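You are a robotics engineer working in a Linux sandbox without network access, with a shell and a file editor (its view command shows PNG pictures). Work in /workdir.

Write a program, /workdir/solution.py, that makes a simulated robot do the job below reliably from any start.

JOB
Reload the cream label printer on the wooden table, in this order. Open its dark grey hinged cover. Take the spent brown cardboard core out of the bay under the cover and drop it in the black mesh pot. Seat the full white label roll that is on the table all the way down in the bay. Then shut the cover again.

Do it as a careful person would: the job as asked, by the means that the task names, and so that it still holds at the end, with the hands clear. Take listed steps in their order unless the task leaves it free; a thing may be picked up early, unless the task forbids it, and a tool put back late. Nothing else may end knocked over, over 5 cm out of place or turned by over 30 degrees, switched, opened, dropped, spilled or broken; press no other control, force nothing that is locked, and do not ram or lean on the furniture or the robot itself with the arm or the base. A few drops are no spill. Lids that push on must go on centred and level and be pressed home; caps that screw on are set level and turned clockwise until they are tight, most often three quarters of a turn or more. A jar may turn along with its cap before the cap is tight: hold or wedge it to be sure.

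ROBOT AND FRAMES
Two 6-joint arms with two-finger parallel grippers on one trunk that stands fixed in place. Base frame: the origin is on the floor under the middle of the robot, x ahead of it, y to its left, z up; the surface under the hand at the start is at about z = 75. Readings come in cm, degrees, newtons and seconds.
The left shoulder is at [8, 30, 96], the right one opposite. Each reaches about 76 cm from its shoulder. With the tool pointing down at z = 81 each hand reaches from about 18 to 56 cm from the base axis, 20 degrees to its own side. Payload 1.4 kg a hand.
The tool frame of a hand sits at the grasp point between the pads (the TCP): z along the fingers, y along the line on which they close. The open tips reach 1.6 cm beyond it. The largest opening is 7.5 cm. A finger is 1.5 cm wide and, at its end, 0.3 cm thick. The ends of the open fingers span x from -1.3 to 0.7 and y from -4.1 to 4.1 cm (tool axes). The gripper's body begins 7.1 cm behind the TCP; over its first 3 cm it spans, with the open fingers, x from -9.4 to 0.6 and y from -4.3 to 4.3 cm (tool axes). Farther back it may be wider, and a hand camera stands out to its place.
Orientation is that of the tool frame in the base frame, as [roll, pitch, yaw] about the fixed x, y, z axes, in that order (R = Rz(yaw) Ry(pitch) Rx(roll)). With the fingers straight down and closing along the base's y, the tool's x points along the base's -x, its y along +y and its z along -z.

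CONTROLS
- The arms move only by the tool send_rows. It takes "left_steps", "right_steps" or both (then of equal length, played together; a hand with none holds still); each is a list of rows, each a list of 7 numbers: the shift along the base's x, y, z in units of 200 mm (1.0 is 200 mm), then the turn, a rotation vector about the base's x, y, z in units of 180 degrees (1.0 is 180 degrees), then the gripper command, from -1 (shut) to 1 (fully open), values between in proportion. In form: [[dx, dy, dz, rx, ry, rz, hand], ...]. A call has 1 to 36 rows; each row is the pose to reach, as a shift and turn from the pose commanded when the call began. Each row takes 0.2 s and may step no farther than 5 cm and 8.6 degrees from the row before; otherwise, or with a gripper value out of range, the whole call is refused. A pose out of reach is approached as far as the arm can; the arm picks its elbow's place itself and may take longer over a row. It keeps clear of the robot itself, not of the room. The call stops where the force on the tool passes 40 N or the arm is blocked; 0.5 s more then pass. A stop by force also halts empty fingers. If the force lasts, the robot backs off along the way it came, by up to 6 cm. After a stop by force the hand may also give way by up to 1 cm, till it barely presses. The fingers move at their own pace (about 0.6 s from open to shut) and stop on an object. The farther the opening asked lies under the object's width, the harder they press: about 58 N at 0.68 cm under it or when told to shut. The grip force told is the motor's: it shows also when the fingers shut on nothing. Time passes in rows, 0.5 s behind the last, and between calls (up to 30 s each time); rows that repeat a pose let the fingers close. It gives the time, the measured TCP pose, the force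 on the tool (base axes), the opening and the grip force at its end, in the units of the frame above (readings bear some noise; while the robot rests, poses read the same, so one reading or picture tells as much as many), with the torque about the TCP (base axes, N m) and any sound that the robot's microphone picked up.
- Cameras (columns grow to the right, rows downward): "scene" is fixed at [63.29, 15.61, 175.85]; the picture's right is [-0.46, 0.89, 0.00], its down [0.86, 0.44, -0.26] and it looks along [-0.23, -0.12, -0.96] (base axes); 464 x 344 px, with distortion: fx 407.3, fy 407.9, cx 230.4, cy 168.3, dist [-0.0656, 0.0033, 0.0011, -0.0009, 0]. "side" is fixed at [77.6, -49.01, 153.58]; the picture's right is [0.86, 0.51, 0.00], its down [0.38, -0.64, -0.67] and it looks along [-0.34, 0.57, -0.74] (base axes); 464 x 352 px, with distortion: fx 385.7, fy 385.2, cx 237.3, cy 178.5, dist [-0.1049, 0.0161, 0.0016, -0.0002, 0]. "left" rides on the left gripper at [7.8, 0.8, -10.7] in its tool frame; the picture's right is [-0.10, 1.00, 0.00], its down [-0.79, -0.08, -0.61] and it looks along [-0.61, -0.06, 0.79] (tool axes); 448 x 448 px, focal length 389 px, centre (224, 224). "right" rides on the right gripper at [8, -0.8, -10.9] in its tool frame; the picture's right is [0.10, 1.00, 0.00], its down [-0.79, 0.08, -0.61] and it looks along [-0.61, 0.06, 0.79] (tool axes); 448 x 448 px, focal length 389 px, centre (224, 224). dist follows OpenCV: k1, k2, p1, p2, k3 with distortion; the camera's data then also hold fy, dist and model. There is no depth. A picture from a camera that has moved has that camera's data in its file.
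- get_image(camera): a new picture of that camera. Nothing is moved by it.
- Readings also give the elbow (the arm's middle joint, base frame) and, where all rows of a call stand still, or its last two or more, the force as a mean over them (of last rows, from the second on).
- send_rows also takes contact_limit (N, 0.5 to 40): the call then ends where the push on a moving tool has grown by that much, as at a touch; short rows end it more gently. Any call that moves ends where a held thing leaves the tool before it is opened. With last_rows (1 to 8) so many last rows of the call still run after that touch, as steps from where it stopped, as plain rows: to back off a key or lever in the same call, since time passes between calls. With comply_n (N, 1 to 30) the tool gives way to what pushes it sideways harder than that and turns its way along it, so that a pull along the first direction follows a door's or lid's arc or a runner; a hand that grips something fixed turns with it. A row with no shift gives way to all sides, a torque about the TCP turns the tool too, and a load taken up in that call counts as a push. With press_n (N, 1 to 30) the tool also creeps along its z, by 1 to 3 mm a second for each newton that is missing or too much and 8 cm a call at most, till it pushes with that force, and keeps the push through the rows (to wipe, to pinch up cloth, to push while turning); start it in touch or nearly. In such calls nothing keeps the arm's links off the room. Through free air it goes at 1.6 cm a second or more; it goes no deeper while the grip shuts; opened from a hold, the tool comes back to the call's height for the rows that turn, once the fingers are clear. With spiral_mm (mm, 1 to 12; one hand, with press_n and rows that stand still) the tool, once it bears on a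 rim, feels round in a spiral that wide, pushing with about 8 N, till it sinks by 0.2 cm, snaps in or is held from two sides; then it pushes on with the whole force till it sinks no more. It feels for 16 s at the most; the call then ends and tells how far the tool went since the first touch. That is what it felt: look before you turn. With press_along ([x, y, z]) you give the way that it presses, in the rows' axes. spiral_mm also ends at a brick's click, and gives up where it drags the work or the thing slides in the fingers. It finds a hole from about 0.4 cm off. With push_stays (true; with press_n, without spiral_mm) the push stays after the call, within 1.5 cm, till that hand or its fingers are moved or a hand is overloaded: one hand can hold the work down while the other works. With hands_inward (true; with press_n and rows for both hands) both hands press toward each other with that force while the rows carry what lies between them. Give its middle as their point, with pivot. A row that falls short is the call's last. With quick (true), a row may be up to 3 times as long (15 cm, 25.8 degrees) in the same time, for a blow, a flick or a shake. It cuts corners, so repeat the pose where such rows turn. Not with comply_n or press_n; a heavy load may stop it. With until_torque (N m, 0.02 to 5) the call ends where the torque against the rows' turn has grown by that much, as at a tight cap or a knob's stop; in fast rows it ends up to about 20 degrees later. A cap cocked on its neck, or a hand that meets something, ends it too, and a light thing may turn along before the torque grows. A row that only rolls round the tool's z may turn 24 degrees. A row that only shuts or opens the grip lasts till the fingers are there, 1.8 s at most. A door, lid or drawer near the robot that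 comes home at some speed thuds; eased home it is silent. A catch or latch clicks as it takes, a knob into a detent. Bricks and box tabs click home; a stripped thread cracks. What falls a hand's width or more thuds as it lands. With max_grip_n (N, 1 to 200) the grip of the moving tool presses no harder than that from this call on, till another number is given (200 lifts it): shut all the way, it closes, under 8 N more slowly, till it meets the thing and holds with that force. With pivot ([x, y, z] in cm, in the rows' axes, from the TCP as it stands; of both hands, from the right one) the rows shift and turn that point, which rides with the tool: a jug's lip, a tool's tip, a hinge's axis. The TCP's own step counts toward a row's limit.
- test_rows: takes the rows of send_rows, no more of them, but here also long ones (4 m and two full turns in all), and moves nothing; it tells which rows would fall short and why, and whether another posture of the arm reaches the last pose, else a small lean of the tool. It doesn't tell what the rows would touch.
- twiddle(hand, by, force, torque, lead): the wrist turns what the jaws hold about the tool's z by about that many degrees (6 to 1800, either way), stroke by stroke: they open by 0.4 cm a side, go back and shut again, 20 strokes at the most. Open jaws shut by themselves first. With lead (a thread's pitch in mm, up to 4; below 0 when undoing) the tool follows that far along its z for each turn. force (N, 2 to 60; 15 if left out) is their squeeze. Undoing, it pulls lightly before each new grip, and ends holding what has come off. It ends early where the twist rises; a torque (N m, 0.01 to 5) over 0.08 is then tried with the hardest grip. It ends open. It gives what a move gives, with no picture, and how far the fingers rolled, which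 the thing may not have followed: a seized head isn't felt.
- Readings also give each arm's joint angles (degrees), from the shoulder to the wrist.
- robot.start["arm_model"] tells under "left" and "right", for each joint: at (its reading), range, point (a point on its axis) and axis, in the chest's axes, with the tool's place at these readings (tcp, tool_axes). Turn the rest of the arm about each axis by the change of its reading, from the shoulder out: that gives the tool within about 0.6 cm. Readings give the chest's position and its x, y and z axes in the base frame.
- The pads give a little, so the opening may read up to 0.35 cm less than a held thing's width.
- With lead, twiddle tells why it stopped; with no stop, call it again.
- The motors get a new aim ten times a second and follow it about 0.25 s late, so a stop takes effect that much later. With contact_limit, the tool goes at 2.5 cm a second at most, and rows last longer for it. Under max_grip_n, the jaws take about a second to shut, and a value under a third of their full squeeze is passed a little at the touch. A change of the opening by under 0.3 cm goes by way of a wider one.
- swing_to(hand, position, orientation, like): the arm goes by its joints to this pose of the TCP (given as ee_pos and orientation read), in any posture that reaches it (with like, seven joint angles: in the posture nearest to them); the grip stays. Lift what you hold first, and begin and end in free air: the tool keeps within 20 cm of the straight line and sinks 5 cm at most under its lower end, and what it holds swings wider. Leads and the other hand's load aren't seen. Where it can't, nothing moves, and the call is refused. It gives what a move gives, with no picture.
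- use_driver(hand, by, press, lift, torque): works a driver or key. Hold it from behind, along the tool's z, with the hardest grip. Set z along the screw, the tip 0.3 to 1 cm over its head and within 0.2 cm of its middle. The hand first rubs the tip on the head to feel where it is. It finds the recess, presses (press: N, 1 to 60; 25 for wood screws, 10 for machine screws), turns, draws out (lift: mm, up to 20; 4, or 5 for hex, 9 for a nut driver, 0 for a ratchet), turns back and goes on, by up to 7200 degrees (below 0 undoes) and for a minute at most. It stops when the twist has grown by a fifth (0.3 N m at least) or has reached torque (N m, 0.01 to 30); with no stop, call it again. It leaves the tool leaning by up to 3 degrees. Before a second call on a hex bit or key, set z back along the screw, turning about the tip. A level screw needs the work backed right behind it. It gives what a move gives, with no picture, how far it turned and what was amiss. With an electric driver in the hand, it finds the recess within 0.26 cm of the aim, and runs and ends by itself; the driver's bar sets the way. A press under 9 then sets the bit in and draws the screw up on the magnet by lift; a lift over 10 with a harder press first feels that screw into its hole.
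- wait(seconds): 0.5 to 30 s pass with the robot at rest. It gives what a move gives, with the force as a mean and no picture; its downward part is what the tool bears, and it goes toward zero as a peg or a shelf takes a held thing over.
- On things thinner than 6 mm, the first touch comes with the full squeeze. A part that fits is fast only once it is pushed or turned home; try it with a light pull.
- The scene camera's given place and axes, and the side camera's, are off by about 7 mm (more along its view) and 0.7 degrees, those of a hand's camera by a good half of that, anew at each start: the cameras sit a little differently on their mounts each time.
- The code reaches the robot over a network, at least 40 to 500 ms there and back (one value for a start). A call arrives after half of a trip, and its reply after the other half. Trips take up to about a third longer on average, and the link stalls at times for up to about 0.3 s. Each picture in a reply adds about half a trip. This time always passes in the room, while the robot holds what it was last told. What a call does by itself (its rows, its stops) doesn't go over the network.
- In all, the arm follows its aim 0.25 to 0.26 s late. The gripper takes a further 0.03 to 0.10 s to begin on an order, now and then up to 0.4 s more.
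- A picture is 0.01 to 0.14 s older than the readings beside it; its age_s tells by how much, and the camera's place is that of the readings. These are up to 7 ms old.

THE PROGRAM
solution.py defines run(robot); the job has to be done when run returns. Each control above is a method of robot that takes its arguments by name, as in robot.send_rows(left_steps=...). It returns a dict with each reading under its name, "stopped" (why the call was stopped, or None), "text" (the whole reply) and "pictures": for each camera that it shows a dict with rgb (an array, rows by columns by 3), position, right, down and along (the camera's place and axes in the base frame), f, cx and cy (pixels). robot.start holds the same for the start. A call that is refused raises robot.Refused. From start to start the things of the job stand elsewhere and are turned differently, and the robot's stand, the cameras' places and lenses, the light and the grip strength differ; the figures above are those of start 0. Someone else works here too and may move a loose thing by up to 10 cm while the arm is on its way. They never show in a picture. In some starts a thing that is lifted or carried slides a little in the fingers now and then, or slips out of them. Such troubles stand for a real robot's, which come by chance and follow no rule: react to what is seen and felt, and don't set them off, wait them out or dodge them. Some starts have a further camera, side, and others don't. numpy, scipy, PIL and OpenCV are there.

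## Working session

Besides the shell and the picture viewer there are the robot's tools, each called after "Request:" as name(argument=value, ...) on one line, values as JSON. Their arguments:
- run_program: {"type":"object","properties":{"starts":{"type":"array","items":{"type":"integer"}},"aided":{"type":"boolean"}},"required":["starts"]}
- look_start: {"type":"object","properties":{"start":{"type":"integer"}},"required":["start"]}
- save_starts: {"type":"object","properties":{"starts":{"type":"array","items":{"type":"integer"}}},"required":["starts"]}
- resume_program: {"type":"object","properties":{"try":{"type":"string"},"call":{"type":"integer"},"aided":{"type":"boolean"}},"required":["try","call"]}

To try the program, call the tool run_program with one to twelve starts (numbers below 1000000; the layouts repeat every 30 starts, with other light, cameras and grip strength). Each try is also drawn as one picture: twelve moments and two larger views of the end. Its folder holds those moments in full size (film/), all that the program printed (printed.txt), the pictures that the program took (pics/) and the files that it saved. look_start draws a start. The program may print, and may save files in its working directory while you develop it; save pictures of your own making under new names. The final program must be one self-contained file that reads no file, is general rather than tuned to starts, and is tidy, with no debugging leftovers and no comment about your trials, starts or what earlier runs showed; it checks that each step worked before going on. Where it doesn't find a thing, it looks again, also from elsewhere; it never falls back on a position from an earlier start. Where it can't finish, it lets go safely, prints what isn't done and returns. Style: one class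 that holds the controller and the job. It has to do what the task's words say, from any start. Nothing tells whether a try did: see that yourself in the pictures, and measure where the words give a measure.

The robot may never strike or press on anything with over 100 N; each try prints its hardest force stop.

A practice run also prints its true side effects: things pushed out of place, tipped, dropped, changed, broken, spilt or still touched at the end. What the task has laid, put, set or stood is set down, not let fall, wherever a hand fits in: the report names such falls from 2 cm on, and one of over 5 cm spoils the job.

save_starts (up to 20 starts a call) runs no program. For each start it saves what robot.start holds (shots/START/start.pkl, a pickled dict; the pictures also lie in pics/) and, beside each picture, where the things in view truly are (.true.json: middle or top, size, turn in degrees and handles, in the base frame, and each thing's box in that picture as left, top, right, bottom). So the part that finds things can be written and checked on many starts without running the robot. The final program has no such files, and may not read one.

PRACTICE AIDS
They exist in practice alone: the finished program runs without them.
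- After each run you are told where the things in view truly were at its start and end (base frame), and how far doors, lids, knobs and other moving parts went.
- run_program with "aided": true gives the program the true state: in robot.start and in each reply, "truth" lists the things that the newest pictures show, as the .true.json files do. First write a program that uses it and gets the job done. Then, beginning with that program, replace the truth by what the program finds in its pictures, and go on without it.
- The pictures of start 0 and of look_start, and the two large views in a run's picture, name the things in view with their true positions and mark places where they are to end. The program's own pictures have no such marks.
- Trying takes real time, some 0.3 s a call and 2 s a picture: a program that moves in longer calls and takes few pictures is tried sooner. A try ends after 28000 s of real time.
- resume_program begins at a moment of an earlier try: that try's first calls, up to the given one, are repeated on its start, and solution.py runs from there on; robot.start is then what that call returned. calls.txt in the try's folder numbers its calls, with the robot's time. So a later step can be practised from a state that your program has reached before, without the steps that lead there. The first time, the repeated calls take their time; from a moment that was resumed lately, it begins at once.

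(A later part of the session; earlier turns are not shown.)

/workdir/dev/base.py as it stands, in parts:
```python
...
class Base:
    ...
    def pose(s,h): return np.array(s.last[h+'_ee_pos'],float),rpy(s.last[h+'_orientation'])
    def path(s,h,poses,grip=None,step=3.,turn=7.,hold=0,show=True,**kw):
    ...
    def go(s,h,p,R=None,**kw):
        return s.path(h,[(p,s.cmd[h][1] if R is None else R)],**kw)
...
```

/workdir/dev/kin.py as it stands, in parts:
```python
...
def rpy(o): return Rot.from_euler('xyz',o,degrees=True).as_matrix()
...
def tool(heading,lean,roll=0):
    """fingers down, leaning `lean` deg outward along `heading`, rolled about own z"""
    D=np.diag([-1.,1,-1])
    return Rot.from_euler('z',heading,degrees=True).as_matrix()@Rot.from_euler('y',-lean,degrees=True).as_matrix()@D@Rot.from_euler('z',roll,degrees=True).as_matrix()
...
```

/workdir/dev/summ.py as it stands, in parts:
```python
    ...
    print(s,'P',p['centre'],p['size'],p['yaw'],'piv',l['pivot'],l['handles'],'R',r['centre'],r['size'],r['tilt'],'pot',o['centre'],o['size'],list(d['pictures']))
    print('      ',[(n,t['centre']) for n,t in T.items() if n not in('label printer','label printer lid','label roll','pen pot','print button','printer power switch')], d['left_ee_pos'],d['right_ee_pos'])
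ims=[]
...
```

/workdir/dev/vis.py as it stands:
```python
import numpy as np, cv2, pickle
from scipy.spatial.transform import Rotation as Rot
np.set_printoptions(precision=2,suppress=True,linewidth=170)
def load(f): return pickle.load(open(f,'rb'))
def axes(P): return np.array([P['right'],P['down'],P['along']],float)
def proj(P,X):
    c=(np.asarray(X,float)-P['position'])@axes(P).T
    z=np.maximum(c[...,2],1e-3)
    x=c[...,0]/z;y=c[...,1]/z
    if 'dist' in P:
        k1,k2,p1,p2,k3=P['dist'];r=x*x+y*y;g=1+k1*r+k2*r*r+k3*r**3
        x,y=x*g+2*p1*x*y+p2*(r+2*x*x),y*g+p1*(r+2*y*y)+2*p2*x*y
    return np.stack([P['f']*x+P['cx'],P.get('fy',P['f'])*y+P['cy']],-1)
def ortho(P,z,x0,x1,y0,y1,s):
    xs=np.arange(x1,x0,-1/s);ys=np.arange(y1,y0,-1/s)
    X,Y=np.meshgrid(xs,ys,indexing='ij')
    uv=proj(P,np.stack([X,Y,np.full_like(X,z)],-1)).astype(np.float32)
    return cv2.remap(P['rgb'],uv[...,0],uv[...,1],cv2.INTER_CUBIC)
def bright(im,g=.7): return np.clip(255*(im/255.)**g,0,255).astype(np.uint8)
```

View /workdir/dev/m.png

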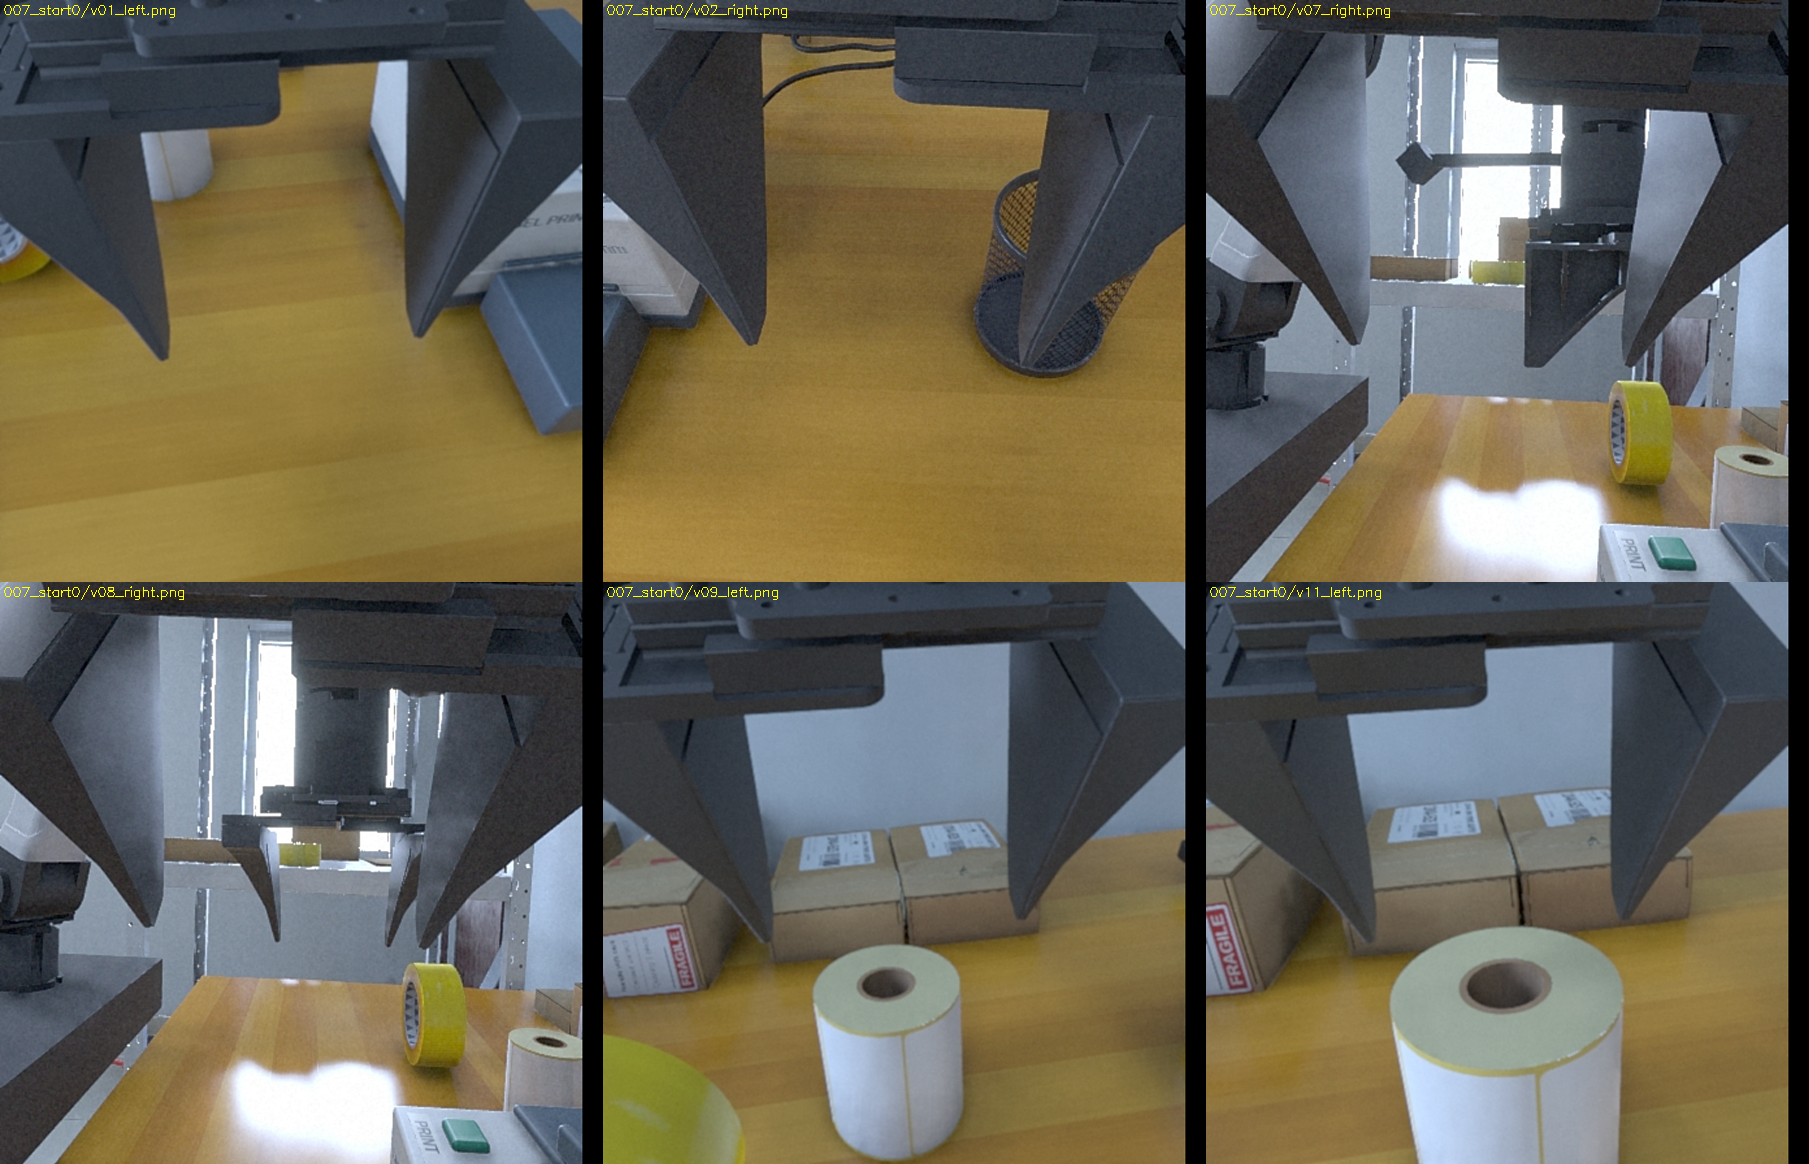

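```bash
cd /workdir/dev; cat > t2.py <<'E'
from vis import *
from kin import rpy
ims=[]
for f,plane in(('v07_right','xz'),('v08_right','yz')):
    D=load('../runs/007_start0/'+f+'.pkl');P=D['pic'];r=D['read']
    p=np.array(r['left_ee_pos']);R=rpy(r['left_orientation'])
    s=36
    a,b=np.meshgrid(np.arange(-11,11,1/s),np.arange(-15,4,1/s))
    X=np.stack([a,0*a-3.75,b],-1) if plane=='xz' else np.stack([0*a,a,b],-1)
    uv=proj(P,p+X@R.T).astype(np.float32)
    im=bright(cv2.remap(P['rgb'],uv[...,0],uv[...,1],cv2.INTER_CUBIC),.6)[...,::-1].copy()
    for x in range(-11,11):
        cv2.putText(im,str(x),(int((x+11)*s)-4,12),0,.4,(0,0,255))
        for z in range(-15,4): cv2.circle(im,(int((x+11)*s),int((z+15)*s)),1,(0,0,255),-1)
    for z in range(-15,4): cv2.putText(im,str(z),(2,int((z+15)*s)+4),0,.4,(0,0,255))
    ims.append(im)
cv2.imwrite('m.png',np.hstack(ims))
E
python3 t2.py
```

```text
(no output)
```

View /workdir/dev/m.png

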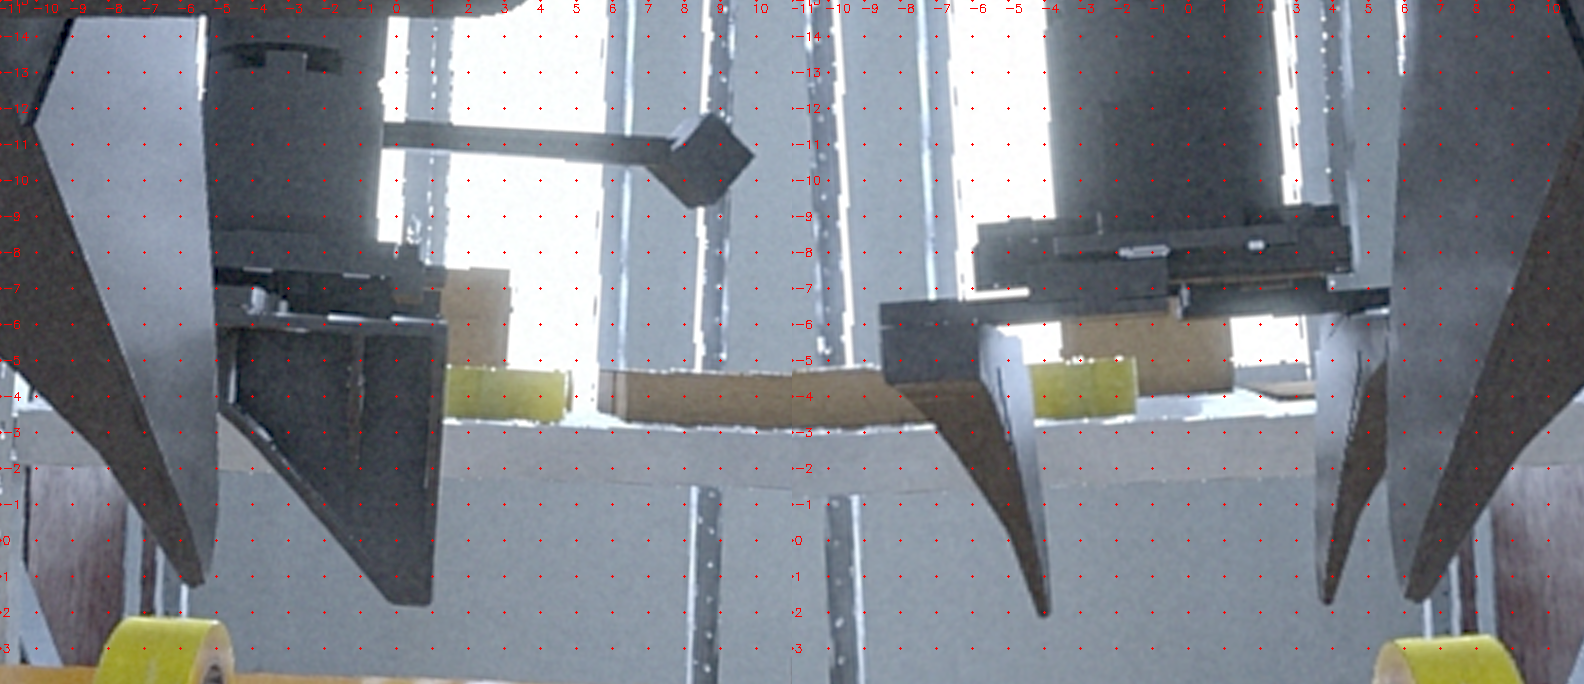

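```bash
cd /workdir; cat > solution.py <<'E'
import sys; sys.path.insert(0,'/workdir/dev')
from base import *
def run(robot):
    b=Base(robot)
    def rep(tag,t):
        p,R=b.pose('left');print(tag,'t %.1f'%b.last['time'],'err',p-t,'cmd',b.cmd['left'][0]-t,np.degrees(Rot.from_matrix(R@b.cmd['left'][1].T).as_rotvec()),b.last['left_ft_force'])
    b.go('left',[36,28,97],show=False)
    R=tool(-30,30)
    for t in ([50,15,95],[50,15,92],[50,15,95],[50,15.3,95],[50.3,15.3,94.7]):
        t=np.array(t,float)
        b.go('left',t,R,step=1.5,show=False);rep('move',t)
        for k in range(5):
            if k%2: b.last=robot.wait(seconds=1.)
            else: b.go('left',t,R,hold=2,show=False)
            rep('   wait' if k%2 else '   hold',t)
    for t in ([50,15,92],[50,15,95]):
        t=np.array(t,float)
        b.go('left',t,R,step=.2,show=False);rep('slow',t)
        for k in range(4):
            b.go('left',b.cmd['left'][0]+.7*(t-b.pose('left')[0]),R,hold=2,show=False);rep('   corr',t)
    t=np.array([50,15,92.])
    for k in range(1,9):
        b.go('left',[50,15,95-k*.4],R,show=False);rep('step',b.cmd['left'][0])
E
```

```text
(no output)
```

Request:
run_program(starts=[1])

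```text
start 1: the program ran to its end; ended at 75 s after 49 calls; force stops 0; side effects: none; picture: runs/008_start1/film.png
truly, at the start (base frame, cm): label printer lid middle [53.1, 8.0, 85.9], turned to -0.0 degrees (shut 0.0, open 105.0); pen pot middle [58.0, -11.6, 79.9], turned 152.0 degrees; label roll middle [41.2, 36.8, 79.0], turned 7.0 degrees; print button middle [43.4, 12.2, 85.6], slid to -0.0 (shut 0.0, open 0.3); packing tape roll middle [49.9, 46.1, 81.0], turned -89.0 degrees; label printer middle [45.2, 8.0, 80.2], turned -90.0 degrees; printer power switch middle [43.4, 3.6, 85.6], turned to 12.0 degrees (shut -12.0, open 12.0); label printer cord middle [68.3, -4.9, 78.5]; gashed adapter box lid middle [83.6, 24.9, 79.8], turned to -0.0 degrees (shut 0.0, open 170.0)
truly, at the end (base frame, cm): label printer lid middle [53.1, 8.0, 85.9], turned to -0.0 degrees (shut 0.0, open 105.0); pen pot middle [58.0, -11.6, 79.9], turned 152.0 degrees; label roll middle [41.2, 36.8, 79.0], turned 7.0 degrees; print button middle [43.4, 12.2, 85.6], slid to -0.0 (shut 0.0, open 0.3); label printer middle [45.2, 8.0, 80.2], turned -90.0 degrees; printer power switch middle [43.4, 3.6, 85.6], turned to 12.0 degrees (shut -12.0, open 12.0); label printer cord middle [68.3, -4.9, 78.5]; packing tape roll middle [49.9, 46.1, 81.0], turned -89.0 degrees; label printer plug middle [79.7, 0.1, 77.1], turned -86.0 degrees; gashed adapter box lid middle [83.6, 24.9, 79.8], turned to -0.0 degrees (shut 0.0, open 170.0); gashed adapter box middle [83.6, 24.5, 77.4], turned -92.0 degrees; flat adapter box lid middle [83.7, 36.6, 79.8], turned to -0.0 degrees (shut 0.0, open 170.0); flat adapter box middle [83.7, 36.2, 77.4], turned -92.0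 degrees
truly, parts that move: label printer lid turns from 0 (shut) to 105 (open) degrees: -0 at the start, -0 to -0 on the way, -0 at the end; print button slides from 0 (shut) to 3 (open) mm: -0 at the start, -0 to -0 on the way, -0 at the end; printer power switch turns from -12 (shut) to 12 (open) degrees: 12 at the start, 12 to 12 on the way, 12 at the end; gashed adapter box lid turns from 0 (shut) to 170 (open) degrees: -0 at the start, -0 to -0 on the way, -0 at the end; flat adapter box lid turns from 0 (shut) to 170 (open) degrees: -0 at the start, -0 to -0 on the way, -0 at the end
0. 0. 0.] [0.05 0.09 0.4 ] [-0.4, -0.3, -1.9]
   hold t 36.2 err [ 0.07  0.   -0.21] cmd [0. 0. 0.] [0.05 0.09 0.4 ] [-1.2, 0.5, -1.1]
   wait t 38.0 err [ 0.08  0.05 -0.2 ] cmd [0. 0. 0.] [0.12 0.04 0.35] [2.1, -1.3, -0.2]
   hold t 39.4 err [ 0.08  0.05 -0.2 ] cmd [0. 0. 0.] [0.12 0.04 0.35] [1.6, -0.3, -0.4]
move t 40.4 err [-0.2   0.08  0.05] cmd [0. 0. 0.] [0.12 0.04 0.25] [-3.1, 1.1, -1.5]
   hold t 41.7 err [-0.2   0.08  0.06] cmd [0. 0. 0.] [0.12 0.04 0.35] [-4.0, 0.3, -1.2]
   wait t 43.5 err [-0.19  0.08  0.06] cmd [0. 0. 0.] [0.12 0.04 0.35] [-3.1, 0.6, -1.4]
   hold t 44.9 err [-0.19  0.08  0.06] cmd [0. 0. 0.] [0.12 0.04 0.35] [-2.7, 0.8, -1.0]
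   wait t 46.7 err [-0.18  0.08  0.07] cmd [0. 0. 0.] [0.12 0.04 0.35] [-2.3, 0.2, -1.2]
   hold t 48.1 err [-0.17  0.08  0.07] cmd [0. 0. 0.] [ 0.08 -0.04  0.35] [-2.6, -0.2, -0.1]
slow t 51.7 err [0.15 0.14 0.57] cmd [0. 0. 0.] [-0.08 -0.65  0.15] [-2.0, 1.0, 1.8]
   corr t 53.1 err [0.01 0.1  0.14] cmd [-0.1 -0.1 -0.4] [-0.1  -0.52  0.  ] [0.6, -0.2, 1.9]
   corr t 54.5 err [-0.04 -0.05  0.12] cmd [-0.11 -0.17 -0.5 ] [-0.1  -0.52  0.  ] [0.5, 1.2, 2.2]
   corr t 55.9 err [-0.07 -0.01 -0.04] cmd [-0.08 -0.13 -0.58] [-0.05 -0.43  0.  ] [0.4, 0.4, 1.6]
   corr t 57.3 err [-0.07  0.   -0.05] cmd [-0.03 -0.13 -0.55] [-0.05 -0.43  0.  ] [-0.8, -0.1, 0.6]
slow t 61.7 err [-0.09  0.05 -0.52] cmd [0. 0. 0.] [ 0.2   0.35 -0.  ] [-1.7, 1.4, -2.3]
   corr t 63.1 err [ 0.06 -0.01  0.03] cmd [ 0.06 -0.04  0.36] [ 0.05  0.09 -0.  ] [-2.3, 1.0, -1.8]
   corr t 64.5 err [0.08 0.04 0.04] cmd [ 0.02 -0.03  0.34] [0.13 0.04 0.05] [-1.0, -0.7, -0.2]
   corr t 65.9 err [ 0.06 -0.02  0.05] cmd [-0.03 -0.06  0.31] [0.13 0.04 0.05] [3.4, -1.0, 0.6]
   corr t 67.3 err [ 0.06 -0.02  0.05] cmd [-0.08 -0.04  0.28] [0.13 0.04 0.05] [3.0, 0.5, 0.7]
step t 68.3 err [-0.03  0.08 -0.06] cmd [0. 0. 0.] [0.15 0.26 0.1 ] [4.0, -1.5, 1.9]
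step t 69.3 err [-0.07  0.06 -0.04] cmd [0. 0. 0.] [ 0.15  0.26 -0.  ] [3.2, -0.7, 0.5]
step t 70.3 err [-0.06  0.1   0.04] cmd [0. 0. 0.] [0.1  0.17 0.1 ] [1.7, -1.5, 2.0]
step t 71.3 err [-0.02  0.06  0.12] cmd [0. 0. 0.] [ 0.07 -0.04  0.05] [3.6, -0.9, 1.2]
step t 72.3 err [-0.04  0.04  0.26] cmd [0. 0. 0.] [ 0.07 -0.04  0.05] [1.8, -0.2, 1.2]
step t 73.3 err [-0.03  0.01  0.34] cmd [0. 0. 0.] [ 0.02 -0.13 -0.05] [1.5, -0.5, 2.9]
step t 74.3 err [0.02 0.05 0.45] cmd [0. 0. 0.] [-0.08 -0.3   0.05] [0.8, 0.4, 2.4]
step t 75.3 err [ 0.07 -0.01  0.67] cmd [0. 0. 0.] [-0.15 -0.61  0.  ] [-0.3, -0.6, 1.8]
```

```bash
cd /workdir; head -32 runs/008_start1/printed.txt
```

```text
move t 4.9 err [-0.31  0.35  0.08] cmd [0. 0. 0.] [0.05 0.43 0.6 ] [-5.4, 2.2, -2.3]
   hold t 6.3 err [-0.31  0.35  0.09] cmd [0. 0. 0.] [0.05 0.43 0.6 ] [-4.6, 2.1, -1.8]
   wait t 8.1 err [-0.3   0.34  0.1 ] cmd [0. 0. 0.] [0.05 0.43 0.5 ] [-4.7, 1.4, 0.5]
   hold t 9.5 err [-0.29  0.33  0.1 ] cmd [0. 0. 0.] [0.05 0.43 0.5 ] [-4.9, 1.4, -0.4]
   wait t 11.3 err [-0.28  0.32  0.11] cmd [0. 0. 0.] [-0.    0.35  0.5 ] [-5.3, 2.2, -0.2]
   hold t 12.7 err [-0.28  0.32  0.11] cmd [0. 0. 0.] [-0.    0.35  0.5 ] [-4.8, 2.4, -1.0]
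move t 13.9 err [0.08 0.17 0.64] cmd [0. 0. 0.] [-0.22 -0.56  0.55] [-2.5, 0.3, 1.0]
   hold t 15.3 err [0.07 0.17 0.63] cmd [0. 0. 0.] [-0.22 -0.56  0.55] [-0.5, 0.2, 0.5]
   wait t 17.1 err [0.07 0.17 0.62] cmd [0. 0. 0.] [-0.22 -0.56  0.55] [-1.2, 1.0, 1.3]
   hold t 18.4 err [0.06 0.16 0.61] cmd [0. 0. 0.] [-0.22 -0.56  0.55] [-1.5, -0.1, 1.2]
   wait t 20.2 err [0.06 0.16 0.59] cmd [0. 0. 0.] [-0.17 -0.48  0.55] [-0.6, 0.7, 0.9]
   hold t 21.6 err [0.06 0.17 0.59] cmd [0. 0. 0.] [-0.17 -0.48  0.55] [-0.5, 0.7, 1.1]
move t 22.8 err [-0.04  0.22 -0.31] cmd [0. 0. 0.] [0.02 0.22 0.45] [-4.6, 1.6, -2.9]
   hold t 24.2 err [-0.03  0.22 -0.3 ] cmd [0. 0. 0.] [0.02 0.22 0.45] [-2.8, 1.3, -2.2]
   wait t 26.0 err [-0.03  0.21 -0.29] cmd [0. 0. 0.] [0.02 0.22 0.45] [-2.0, 1.2, -1.7]
   hold t 27.4 err [-0.02  0.21 -0.27] cmd [0. 0. 0.] [0.02 0.22 0.45] [-2.2, 1.5, -1.4]
   wait t 29.2 err [-0.02  0.2  -0.26] cmd [0. 0. 0.] [-0.03  0.13  0.45] [-2.4, 1.7, -1.5]
   hold t 30.6 err [-0.01  0.16 -0.24] cmd [0. 0. 0.] [-0.03  0.13  0.45] [-2.6, 1.2, -1.7]
move t 31.6 err [ 0.05  0.   -0.23] cmd [0. 0. 0.] [0.05 0.09 0.4 ] [-0.5, -0.1, -1.4]
   hold t 33.0 err [ 0.06  0.01 -0.23] cmd [0. 0. 0.] [0.05 0.09 0.4 ] [-1.8, 0.1, -0.8]
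   wait t 34.8 err [ 0.06  0.   -0.22] cmd [0. 0. 0.] [0.05 0.09 0.4 ] [-0.4, -0.3, -1.9]
   hold t 36.2 err [ 0.07  0.   -0.21] cmd [0. 0. 0.] [0.05 0.09 0.4 ] [-1.2, 0.5, -1.1]
   wait t 38.0 err [ 0.08  0.05 -0.2 ] cmd [0. 0. 0.] [0.12 0.04 0.35] [2.1, -1.3, -0.2]
   hold t 39.4 err [ 0.08  0.05 -0.2 ] cmd [0. 0. 0.] [0.12 0.04 0.35] [1.6, -0.3, -0.4]
move t 40.4 err [-0.2   0.08  0.05] cmd [0. 0. 0.] [0.12 0.04 0.25] [-3.1, 1.1, -1.5]
   hold t 41.7 err [-0.2   0.08  0.06] cmd [0. 0. 0.] [0.12 0.04 0.35] [-4.0, 0.3, -1.2]
   wait t 43.5 err [-0.19  0.08  0.06] cmd [0. 0. 0.] [0.12 0.04 0.35] [-3.1, 0.6, -1.4]
   hold t 44.9 err [-0.19  0.08  0.06] cmd [0. 0. 0.] [0.12 0.04 0.35] [-2.7, 0.8, -1.0]
   wait t 46.7 err [-0.18  0.08  0.07] cmd [0. 0. 0.] [0.12 0.04 0.35] [-2.3, 0.2, -1.2]
   hold t 48.1 err [-0.17  0.08  0.07] cmd [0. 0. 0.] [ 0.08 -0.04  0.35] [-2.6, -0.2, -0.1]
slow t 51.7 err [0.15 0.14 0.57] cmd [0. 0. 0.] [-0.08 -0.65  0.15] [-2.0, 1.0, 1.8]
   corr t 53.1 err [0.01 0.1  0.14] cmd [-0.1 -0.1 -0.4] [-0.1  -0.52  0.  ] [0.6, -0.2, 1.9]
```

```bash
cd /workdir/dev; cat > p1_geom.py <<'E'
"""Reloads the label printer: cover open, core into the pot, new roll in, cover shut.

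Lengths are in cm and angles in degrees unless a name says otherwise. Things are found by
fitting simple solids to the edges in a picture. In a hand camera the same fit also tells
how far the hand is truly turned from its reading, and that is allowed for in every move.
"""
from collections import namedtuple

import cv2
import numpy as np
from scipy.spatial.transform import Rotation

# ---------------------------------------------------------------- geometry

UP = np.array([0.0, 0.0, 1.0])
EYE = np.eye(3)


def vec(*values):
    return np.array(values, float)


def unit(v):
    return v / np.maximum(np.linalg.norm(v, axis=-1, keepdims=True), 1e-9)


def turn(rotvec):
    """Rotation matrix of a rotation vector in degrees."""
    return cv2.Rodrigues(np.radians(np.asarray(rotvec, float)))[0]


def turn_of(matrix):
    """Rotation vector in degrees of a rotation matrix."""
    return Rotation.from_matrix(matrix).as_rotvec(degrees=True)


def tool_axes(heading, lean):
    """Fingers down, closing level, their tips leaning out along the heading."""
    return turn([0, 0, heading]) @ turn([0, -lean, 0]) @ np.diag([-1.0, 1.0, -1.0])

E
cat > p2_vision.py <<'E'

# ---------------------------------------------------------------- edge fitting

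# A box, or a cylinder about its z, with half sizes. Only solids that are `traced` give edges.
Solid = namedtuple('Solid', 'round axes centre half bevel colour traced')
View = namedtuple('View', 'rgb position axes lens mask')
Edges = namedtuple('Edges', 'owner local normal contrast')

COLOURS = {'wood': (135, 95, 25), 'cream': (150, 155, 170), 'grey': (45, 58, 75),
           'black': (25, 25, 30), 'green': (15, 105, 80), 'white': (160, 165, 185),
           'pale': (135, 145, 125), 'brown': (85, 68, 55), 'wall': (105, 120, 145)}


def box(frame, low, high, colour, bevel=0.0, traced=True):
    axes, origin = frame
    low, high = np.array(low, float), np.array(high, float)
    return Solid(False, axes, origin + axes @ (low + high) / 2, (high - low) / 2, bevel, colour, traced)


def cylinder(frame, radius, low, high, colour, traced=True):
    axes, origin = frame
    return Solid(True, axes, origin + axes[:, 2] * (low + high) / 2,
                 vec(radius, radius, (high - low) / 2), 0.0, colour, traced)


def make_view(picture):
    lens = (picture['f'], picture.get('fy', picture['f']), picture['cx'], picture['cy'],
            picture.get('dist', np.zeros(5)))
    axes = np.array([picture['right'], picture['down'], picture['along']], float)
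    rgb = cv2.GaussianBlur(picture['rgb'].astype(np.float32), (0, 0), 0.7)
    return View(rgb, np.array(picture['position'], float), Rotation.from_matrix(axes).as_matrix(),
                lens, np.ones(rgb.shape[:2], np.float32))


def project(view, points):
    fx, fy, cx, cy, (k1, k2, p1, p2, k3) = view.lens
    seen = (points - view.position) @ view.axes.T
    x, y = np.moveaxis(np.clip(seen[..., :2] / np.maximum(seen[..., 2:], 0.1), -1.2, 1.2), -1, 0)
    r = x * x + y * y
    gain = 1 + r * (k1 + r * (k2 + r * k3))
    return np.stack([fx * (x * gain + 2 * p1 * x * y + p2 * (r + 2 * x * x)) + cx,
                     fy * (y * gain + p1 * (r + 2 * y * y) + 2 * p2 * x * y) + cy], -1)


def sample(image, pixels):
    """Image values at pixel positions of any shape; zero outside the image."""
    flat = pixels.reshape(-1, 2).astype(np.float32)
    grid = np.concatenate([flat, np.zeros((-len(flat) % 256 + 256, 2), np.float32)]).reshape(-1, 256, 2)
    values = cv2.remap(image, grid, None, cv2.INTER_LINEAR)
    return values.reshape(-1, *image.shape[2:])[:len(flat)].reshape(pixels.shape[:-1] + image.shape[2:])


def ray_depths(solid, origin, rays):
    """How far each ray goes until it meets the solid; infinite where it misses."""
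    start = solid.axes.T @ (origin - solid.centre)
    rays = rays @ solid.axes + 1e-9
    half = solid.half - 0.3 * solid.bevel
    a, b = (-half - start) / rays, (half - start) / rays
    enter, leave = np.minimum(a, b).max(1), np.maximum(a, b).min(1)
    if solid.round:
        square = (rays[:, :2] ** 2).sum(1)
        middle = -(rays[:, :2] @ start[:2]) / square
        spread = middle ** 2 - (start[:2] @ start[:2] - half[0] ** 2) / square
        root = np.sqrt(np.maximum(spread, 0))
        enter = np.maximum(enter, middle - root)
        leave = np.where(spread > 0, np.minimum(leave, middle + root), -np.inf)
    return np.where((enter < leave) & (enter > 0), enter, np.inf)


def outline(solid, eye, spacing):
    """Points on the solid's outline as seen from the eye, and their outward directions (own axes)."""
    eye = solid.axes.T @ (eye - solid.centre)
    points, tangents, outward = [], [], []

    def along(half):
        count = max(2, int(2 * half / spacing))
        return (np.arange(count) + 0.5) / count * 2 * half - half

    if solid.round:
        radius, _, height = solid.half
        angles = along(np.pi * radius) / radius
        ring = np.stack([np.cos(angles), np.sin(angles), 0 * angles], 1)
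        for end in (-1, 1):
            rim = ring[(ring @ eye > radius) != (end * eye[2] > height)]
            points.append(rim * radius + end * height * UP)
            tangents.append(np.cross(UP, rim))
            outward.append(rim + end * UP)
        if height > spacing and np.hypot(*eye[:2]) > radius:
            for side in (-1, 1):
                angle = np.arctan2(eye[1], eye[0]) + side * np.arccos(radius / np.hypot(*eye[:2]))
                out = vec(np.cos(angle), np.sin(angle), 0)
                points.append(out * radius + along(height)[:, None] * UP)
                tangents.append(0 * points[-1] + UP)
                outward.append(0 * points[-1] + out)
    else:
        inner = solid.half - solid.bevel
        for k, i, j in ((0, 1, 2), (1, 2, 0), (2, 0, 1)):
            for si, sj in ((1, 1), (1, -1), (-1, 1), (-1, -1)):
                if (si * eye[i] > solid.half[i]) != (sj * eye[j] > solid.half[j]) and inner[k] > spacing / 3:
                    out = si * EYE[i] + sj * EYE[j]
                    points.append(out * inner + along(inner[k])[:, None] * EYE[k])
                    tangents.append(0 * points[-1] + EYE[k])
                    outward.append(0 * points[-1] + out)
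    points, tangents, outward = (np.concatenate(part + [np.zeros((0, 3))]) for part in (points, tangents, outward))
    normal = unit(np.cross(points - eye, tangents))
    normal *= np.sign((normal * outward).sum(1))[:, None]
    return points + solid.bevel * normal, normal


def place(solids, owner, local):
    axes = np.array([s.axes for s in solids])[owner]
    return np.einsum('nij,nj->ni', axes, local) + np.array([s.centre for s in solids])[owner]


def find_edges(view, solids):
    """The outline points that the view should show, each with the change of colour across it."""
    pixel = np.array([np.linalg.norm(s.centre - view.position) / view.lens[0] for s in solids])
    parts = [(k, *outline(s, view.position, max(0.3, 3 * pixel[k]))) for k, s in enumerate(solids) if s.traced]
    owner = np.concatenate([np.full(len(points), k) for k, points, _ in parts])
    local, normal = (np.concatenate([part[i] for part in parts]) for i in (1, 2))
    step = normal * (0.1 + pixel[owner])[:, None]
    inside, outside = (place(solids, owner, local + sign * step) for sign in (-1, 1))
    rays = unit(np.concatenate([inside, outside]) - view.position)
    on_table = (rays[:, 2] < 0) & (view.position[0] + rays[:, 0] * (TABLE - view.position[2]) / rays[:, 2] < TABLE_END)
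    depths = np.array([ray_depths(s, view.position, rays) for s in solids]
                      + [np.where(on_table, 1e3, np.inf), np.full(len(rays), 2e3)])
    near, far = np.split(depths.argmin(0), 2)
    shades = np.log(np.array([COLOURS[s.colour] for s in solids] + [COLOURS['wood'], COLOURS['wall']]) + 15.0)
    contrast = shades[far] - shades[near]
    a, b = project(view, inside), project(view, outside)
    keep = ((near == owner) & (np.linalg.norm(contrast, axis=1) > 0.25) & (sample(view.mask, a) > 0.99)
            & (sample(view.mask, b) > 0.99)
            & (np.split(depths.min(0), 2)[1] > np.linalg.norm(outside - view.position, axis=1) - 0.6))
    return Edges(owner[keep], local[keep], unit(b - a)[keep], unit(contrast[keep]))


def edge_profiles(view, edges, pixels, reach):
    """How much like its edge the picture looks at each pixel step across each outline point."""
    offsets = np.arange(-reach - 3, reach + 4)
    spots = pixels[:, None] + offsets[None, :, None] * edges.normal[:, None]
    colour, known = sample(view.rgb, spots), sample(view.mask, spots) > 0.99
    change = (colour[:, 4:-2] - colour[:, 2:-4]) / ((colour[:, 6:] + colour[:, :-6]) / 2 + 15)
    match = np.einsum('nsc,nc->ns', change, edges.contrast)
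    match *= np.clip(match / (np.linalg.norm(change, axis=2) + 1e-6), 0, 1) ** 2
    return offsets[3:-3], np.maximum(match, 0) * known[:, 6:] * known[:, :-6]


def edge_support(view, solids):
    """For each outline point, its solid and how well the picture bears it out, from 0 to 1."""
    edges = find_edges(view, solids)
    if not len(edges.owner):
        return edges.owner, np.zeros(0)
    _, match = edge_profiles(view, edges, project(view, place(solids, edges.owner, edges.local)), 5)
    best = match[:, 4:7].max(1)
    return edges.owner, np.clip(best / 0.15, 0, 1) * (best / (match.max(1) + 1e-6)) ** 2


def refine(scene, x, prior, spread, widths):
    """Moves the parameters x of scene(x) -> (view, solids) until the outlines lie on the edges."""
    x = np.array(x, float)
    for width in widths:
        view, solids = scene(x)
        edges = find_edges(view, solids)
        if len(edges.owner) < 8:
            break
        pixels = project(view, place(solids, edges.owner, edges.local))
        slopes = []
        for nudge in np.eye(len(x)) * 0.02:
            other, moved = scene(x + nudge)
            slopes.append(((project(other, place(moved, edges.owner, edges.local)) - pixels) * edges.normal).sum(1) / 0.02)
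        slopes = np.array(slopes).T
        offsets, match = edge_profiles(view, edges, pixels, int(3 * width) + 2)
        match = match ** 3 / (match ** 2 + 0.2 ** 2) * match / (match.max(1, keepdims=True) + 0.05)
        step = np.zeros(len(x))
        for _ in range(6):
            pull = match * np.exp(-0.5 * ((offsets - (slopes @ step)[:, None]) / width) ** 2)
            total = pull.sum(1) + 1e-9
            weight = total / (total + 0.1) / (4 + width ** 2)
            step = np.linalg.solve(slopes.T @ (slopes * weight[:, None]) + np.diag(spread ** -2.0),
                                   slopes.T @ (weight * (pull @ offsets) / total) + (prior - x) / spread ** 2)
        x += step
    return x


def best_guesses(scene, prior, spread, count):
    """Parameters drawn round the prior whose outlines lie best on the picture's blurred edges."""
    view, solids = scene(prior)
    edges = find_edges(view, solids)
    if len(edges.owner) < 8:
        return []
    edges = Edges(*(part[::1 + len(edges.owner) // 120] for part in edges))
    pixels = project(view, place(solids, edges.owner, edges.local))
    slopes = []
    for nudge in np.diag(spread) * 0.1:
        other, moved = scene(prior + nudge)
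        slopes.append((project(other, place(moved, edges.owner, edges.local)) - pixels) * 10)
    draws = np.random.default_rng(0).normal(size=(4000, len(prior)))
    shifts = np.einsum('dk,knc->dnc', draws, np.array(slopes))
    blur = np.clip(shifts.std() / 8, 1.5, 6)
    shade = cv2.GaussianBlur(np.log(view.rgb + 15), (0, 0), blur)
    across = edges.normal * blur
    change = sample(shade, pixels + shifts + across) - sample(shade, pixels + shifts - across)
    known = sample(view.mask, pixels + shifts + 2 * across) * sample(view.mask, pixels + shifts - 2 * across)
    score = (np.tanh(np.einsum('dnc,nc->dn', change, edges.contrast) / 0.4) * (known > 0.99)).mean(1)
    score -= 0.01 * (draws ** 2).sum(1)
    guesses = []
    for _ in range(count):
        k = score.argmax()
        guesses.append(prior + draws[k] * spread)
        score[np.abs(shifts.mean(1) - shifts[k].mean(0)).max(1) < 2 * blur] = -np.inf
    return guesses


def fit(scene, prior, spread):
    """The best fitting parameters near the prior, and the share of the outline that is seen there."""
    prior, spread = np.array(prior, float), np.array(spread, float)
    results = []
    for guess in [prior] + best_guesses(scene, prior, spread, 3):
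        x = refine(scene, guess, prior, spread, (8, 5, 3, 2))
        support = edge_support(*scene(x))[1]
        results.append((support.sum() / (len(support) + 20) - 0.005 * (((x - prior) / spread) ** 2).sum(), x))
    x = refine(scene, max(results, key=lambda result: result[0])[1], prior, spread, (2, 1.5, 1.5))
    support = edge_support(*scene(x))[1]
    return x, support.sum() / max(len(support), 25)

E
cat > p3_things.py <<'E'

# ---------------------------------------------------------------- the things

TABLE, TABLE_END = 75.0, 92.0
D=dict(front=-13.2,bay0=-5.7,bay1=5.5,back=6.8,hw=7.5,bayw=5.0,plinth=1.3,tray=-22.7,trayw=4.5,trayh=4.0,
       bx=-9.8,by=4.2,bhx=1.0,bhy=1.15,bh=11.1,sx=-9.8,sy=-4.35,shx=.8,shy=1.15,sh=11.1,lx=-9.8,lhx=.2,lhy=.35,
       lid0=-13.2,lid1=0.,lidw=7.2,lidt=.4,tab0=-12.5,tab1=-11.7,tabw=2.2,tabh=2.2,bev=.3,lbev=.25,floor=2.0)
HINGE=vec(6.5,0,10.9)
def printer_solids(frame, angle, D=D):
    axes, origin = frame
    g=type('o',(),D)
    cover = (axes @ turn([0, angle, 0]), origin + axes @ HINGE)
    return [box(cover,(g.lid0,-g.lidw,-g.lidt),(g.lid1,g.lidw,g.lidt),'grey',g.lbev),
            box(cover,(g.tab0,-g.tabw,.2),(g.tab1,g.tabw,g.tabh),'grey',g.lbev),
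            box(frame,(g.front,-g.hw,g.plinth),(g.bay0,g.hw,10.5),'cream',g.bev),
            box(frame,(g.bay0-.5,g.bayw,g.plinth),(g.back,g.hw,10.5),'cream',g.bev),
            box(frame,(g.bay0-.5,-g.hw,g.plinth),(g.back,-g.bayw,10.5),'cream',g.bev),
            box(frame,(g.bay1,-g.bayw-.5,g.plinth),(g.back,g.bayw+.5,10.5),'cream',g.bev),
            box(frame,(g.bay0,-g.bayw,0),(g.bay1,g.bayw,g.floor),'black',traced=False),
            box(frame,(g.front+.1,-g.hw+.1,0),(g.back-.1,g.hw-.1,g.plinth),'grey',traced=False),
            box(frame,(g.tray,-g.trayw,0),(g.front,g.trayw,g.trayh),'grey',.2),
            box(frame,(g.bx-g.bhx,g.by-g.bhy,10.3),(g.bx+g.bhx,g.by+g.bhy,g.bh),'green',.2),
            box(frame,(g.sx-g.shx,g.sy-g.shy,10.3),(g.sx+g.shx,g.sy+g.shy,g.sh),'black',.2),
            box(frame,(g.lx-g.lhx,-g.lhy,10.45),(g.lx+g.lhx,g.lhy,10.52),'black')]

def hand_hulls(opening):
    hulls=[np.array([(x,y,z) for x in(-9.4,.8) for y in(-8,8) for z in(-6,-9)],float)]
    for s in(-1,1):
        o=opening/2
        tip=[(.7,o,1.7),(-.6,o,1.7),(.7,o+.35,1.7),(-.6,o+.35,1.7)]
        mid=[(.7,o,-1),(-2.8,o,-1),(.7,o+1.3,-1),(-2.8,o+.9,-1)]
        base=[(.7,o+1.4,-4),(-5.2,o,-4),(.7,o+3.6,-4),(-5.2,o+2,-4),(.7,o+1.6,-6.5),(.7,o+3.6,-6.5),(-8,o,-6.5)]
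        hulls+=[np.array(tip+mid)*(1,s,1),np.array(mid+base)*(1,s,1)]
    return hulls
E
cat > lib.py <<'E'
import pickle,glob,json,os,sys,time
for _f in sorted(glob.glob('/workdir/dev/p[123]_*.py')): exec(compile(open(_f).read(),_f,'exec'))
np.set_printoptions(precision=2,suppress=True,linewidth=190)
def load(f): return pickle.load(open(f,'rb'))
def rpy(o): return Rotation.from_euler('xyz',o,degrees=True).as_matrix()
def draw(view,solids,sc=1.5,label='',flip=True):
    im=np.clip(255*(view.rgb/255.)**.7,0,255)*(.6+.4*view.mask[...,None])
    im=cv2.resize(im.astype(np.uint8)[...,::-1],None,fx=sc,fy=sc,interpolation=cv2.INTER_CUBIC)
    if solids:
        e=find_edges(view,solids);px=project(view,place(solids,e.owner,e.local));sup=edge_support(view,solids)[1]
        for p,s in zip(px,sup): cv2.circle(im,tuple(((p+.5)*sc*8-4).astype(int).tolist()),8,(0,int(255*s),int(255*(1-s))),-1,cv2.LINE_AA,3)
    if flip and im.shape[0]==im.shape[1]: im=im[::-1,::-1].copy()
    cv2.putText(im,label,(3,14),0,.45,(0,255,255),1)
    return im
def sheet(ims,cols,f='/workdir/dev/m.png'):
    H=max(i.shape[0] for i in ims);W=max(i.shape[1] for i in ims)
    ims=[cv2.copyMakeBorder(i,0,H-i.shape[0],0,W-i.shape[1],0) for i in ims]
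    while len(ims)%cols: ims.append(0*ims[0])
    cv2.imwrite(f,np.vstack([np.hstack(ims[i:i+cols]) for i in range(0,len(ims),cols)]))
E
cat > t3.py <<'E'
from lib import *
def handview(f):
    Dd=load('../runs/'+f+'.pkl');h=f.split('_')[-1];r=Dd['read']
    v=make_view(Dd['pic']);p=np.array(r[h+'_ee_pos']);R=rpy(r[h+'_orientation'])
    m=np.ones(v.mask.shape,np.uint8)
    for H in hand_hulls(r[h+'_opening']): cv2.fillConvexPoly(m,cv2.convexHull(project(v,p+H@R.T).astype(np.int32)),0)
    v=v._replace(mask=cv2.erode(m,np.ones((25,25),np.uint8)).astype(np.float32))
    ang=[t['now'] for t in Dd['truth'] if t['name']=='label printer lid']
    return v,p,R,(ang or [0])[0]
def turned(v,p,w):
    Q=turn(w);return v._replace(position=p+Q@(v.position-p),axes=v.axes@Q.T)
FS=['003_start0/v01_left','003_start0/v02_left','003_start0/v03_left','004_start0/v01_left','004_start0/v07_left','004_start0/v10_left','006_start0/v11_right','006_start0/v12_right','003_start0/v07_right','004_start0/v08_right','005_start0/v08_left','005_start0/v09_right']
if __name__=='__main__':
  ims=[];res={}
  for f in FS:
    v,p,R,a=handview(f)
    sc=lambda x:(turned(v,p,x[3:6]),printer_solids((EYE,vec(53.2,3,75)+x[:3]),a))
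    t=time.time();x,s=fit(sc,np.zeros(6),[1,1,1,3,3,3]);print(f,x,round(s,2),round(time.time()-t,2),R.T@x[3:]);res[f]=x
    ims.append(draw(*sc(x),1.,f))
  sheet(ims,4);pickle.dump(res,open('t3.pkl','wb'))
E
python3 t3.py
```

```text
003_start0/v01_left [ 1.2  -0.26 -0.6   0.37 -1.02 -3.2 ] 0.75 0.35 [ 0.74 -1.01  3.14]
003_start0/v02_left [ 1.26 -0.15 -0.65  0.35 -1.15 -3.24] 0.76 0.31 [ 0.81 -1.13  3.16]
003_start0/v03_left [ 0.41 -0.79 -0.84  0.75 -2.22 -2.53] 0.8 0.32 [-1.26 -0.5   3.17]
004_start0/v01_left [ 1.18 -0.24 -0.69  0.65 -1.01 -2.25] 0.56 0.3 [ 0.17 -0.98  2.35]
004_start0/v07_left [ 1.17 -0.05 -0.87  1.11  1.34 -2.21] 0.67 0.31 [-0.34  1.34  2.44]
004_start0/v10_left [ 1.43 -1.19 -0.27 -3.3  -1.56 -1.95] 0.63 0.31 [ 3.75 -1.58  0.74]
006_start0/v11_right [-0.13  0.39 -0.23  1.75  0.87 -2.28] 0.75 0.32 [-1.   -0.32  2.81]
006_start0/v12_right [ 0.33  0.51  0.09  2.08 -0.6  -2.29] 0.87 0.32 [-0.46 -1.7   2.61]
003_start0/v07_right [-0.3  -0.68 -1.23 -4.66  2.33 -0.9 ] 0.47 0.33 [0.27 5.18 1.04]
004_start0/v08_right [ 1.    1.48 -0.42  1.72  0.54 -3.63] 0.52 0.34 [ 1.79 -1.4   3.36]
005_start0/v08_left [ 1.26 -0.06 -0.63  1.13 -0.41 -2.54] 0.98 0.28 [ 0.1  -0.42  2.78]
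005_start0/v09_right [-0.57  1.58  0.25  2.92  2.12  0.4 ] 0.55 0.35 [-2.41 -2.    1.85]
```

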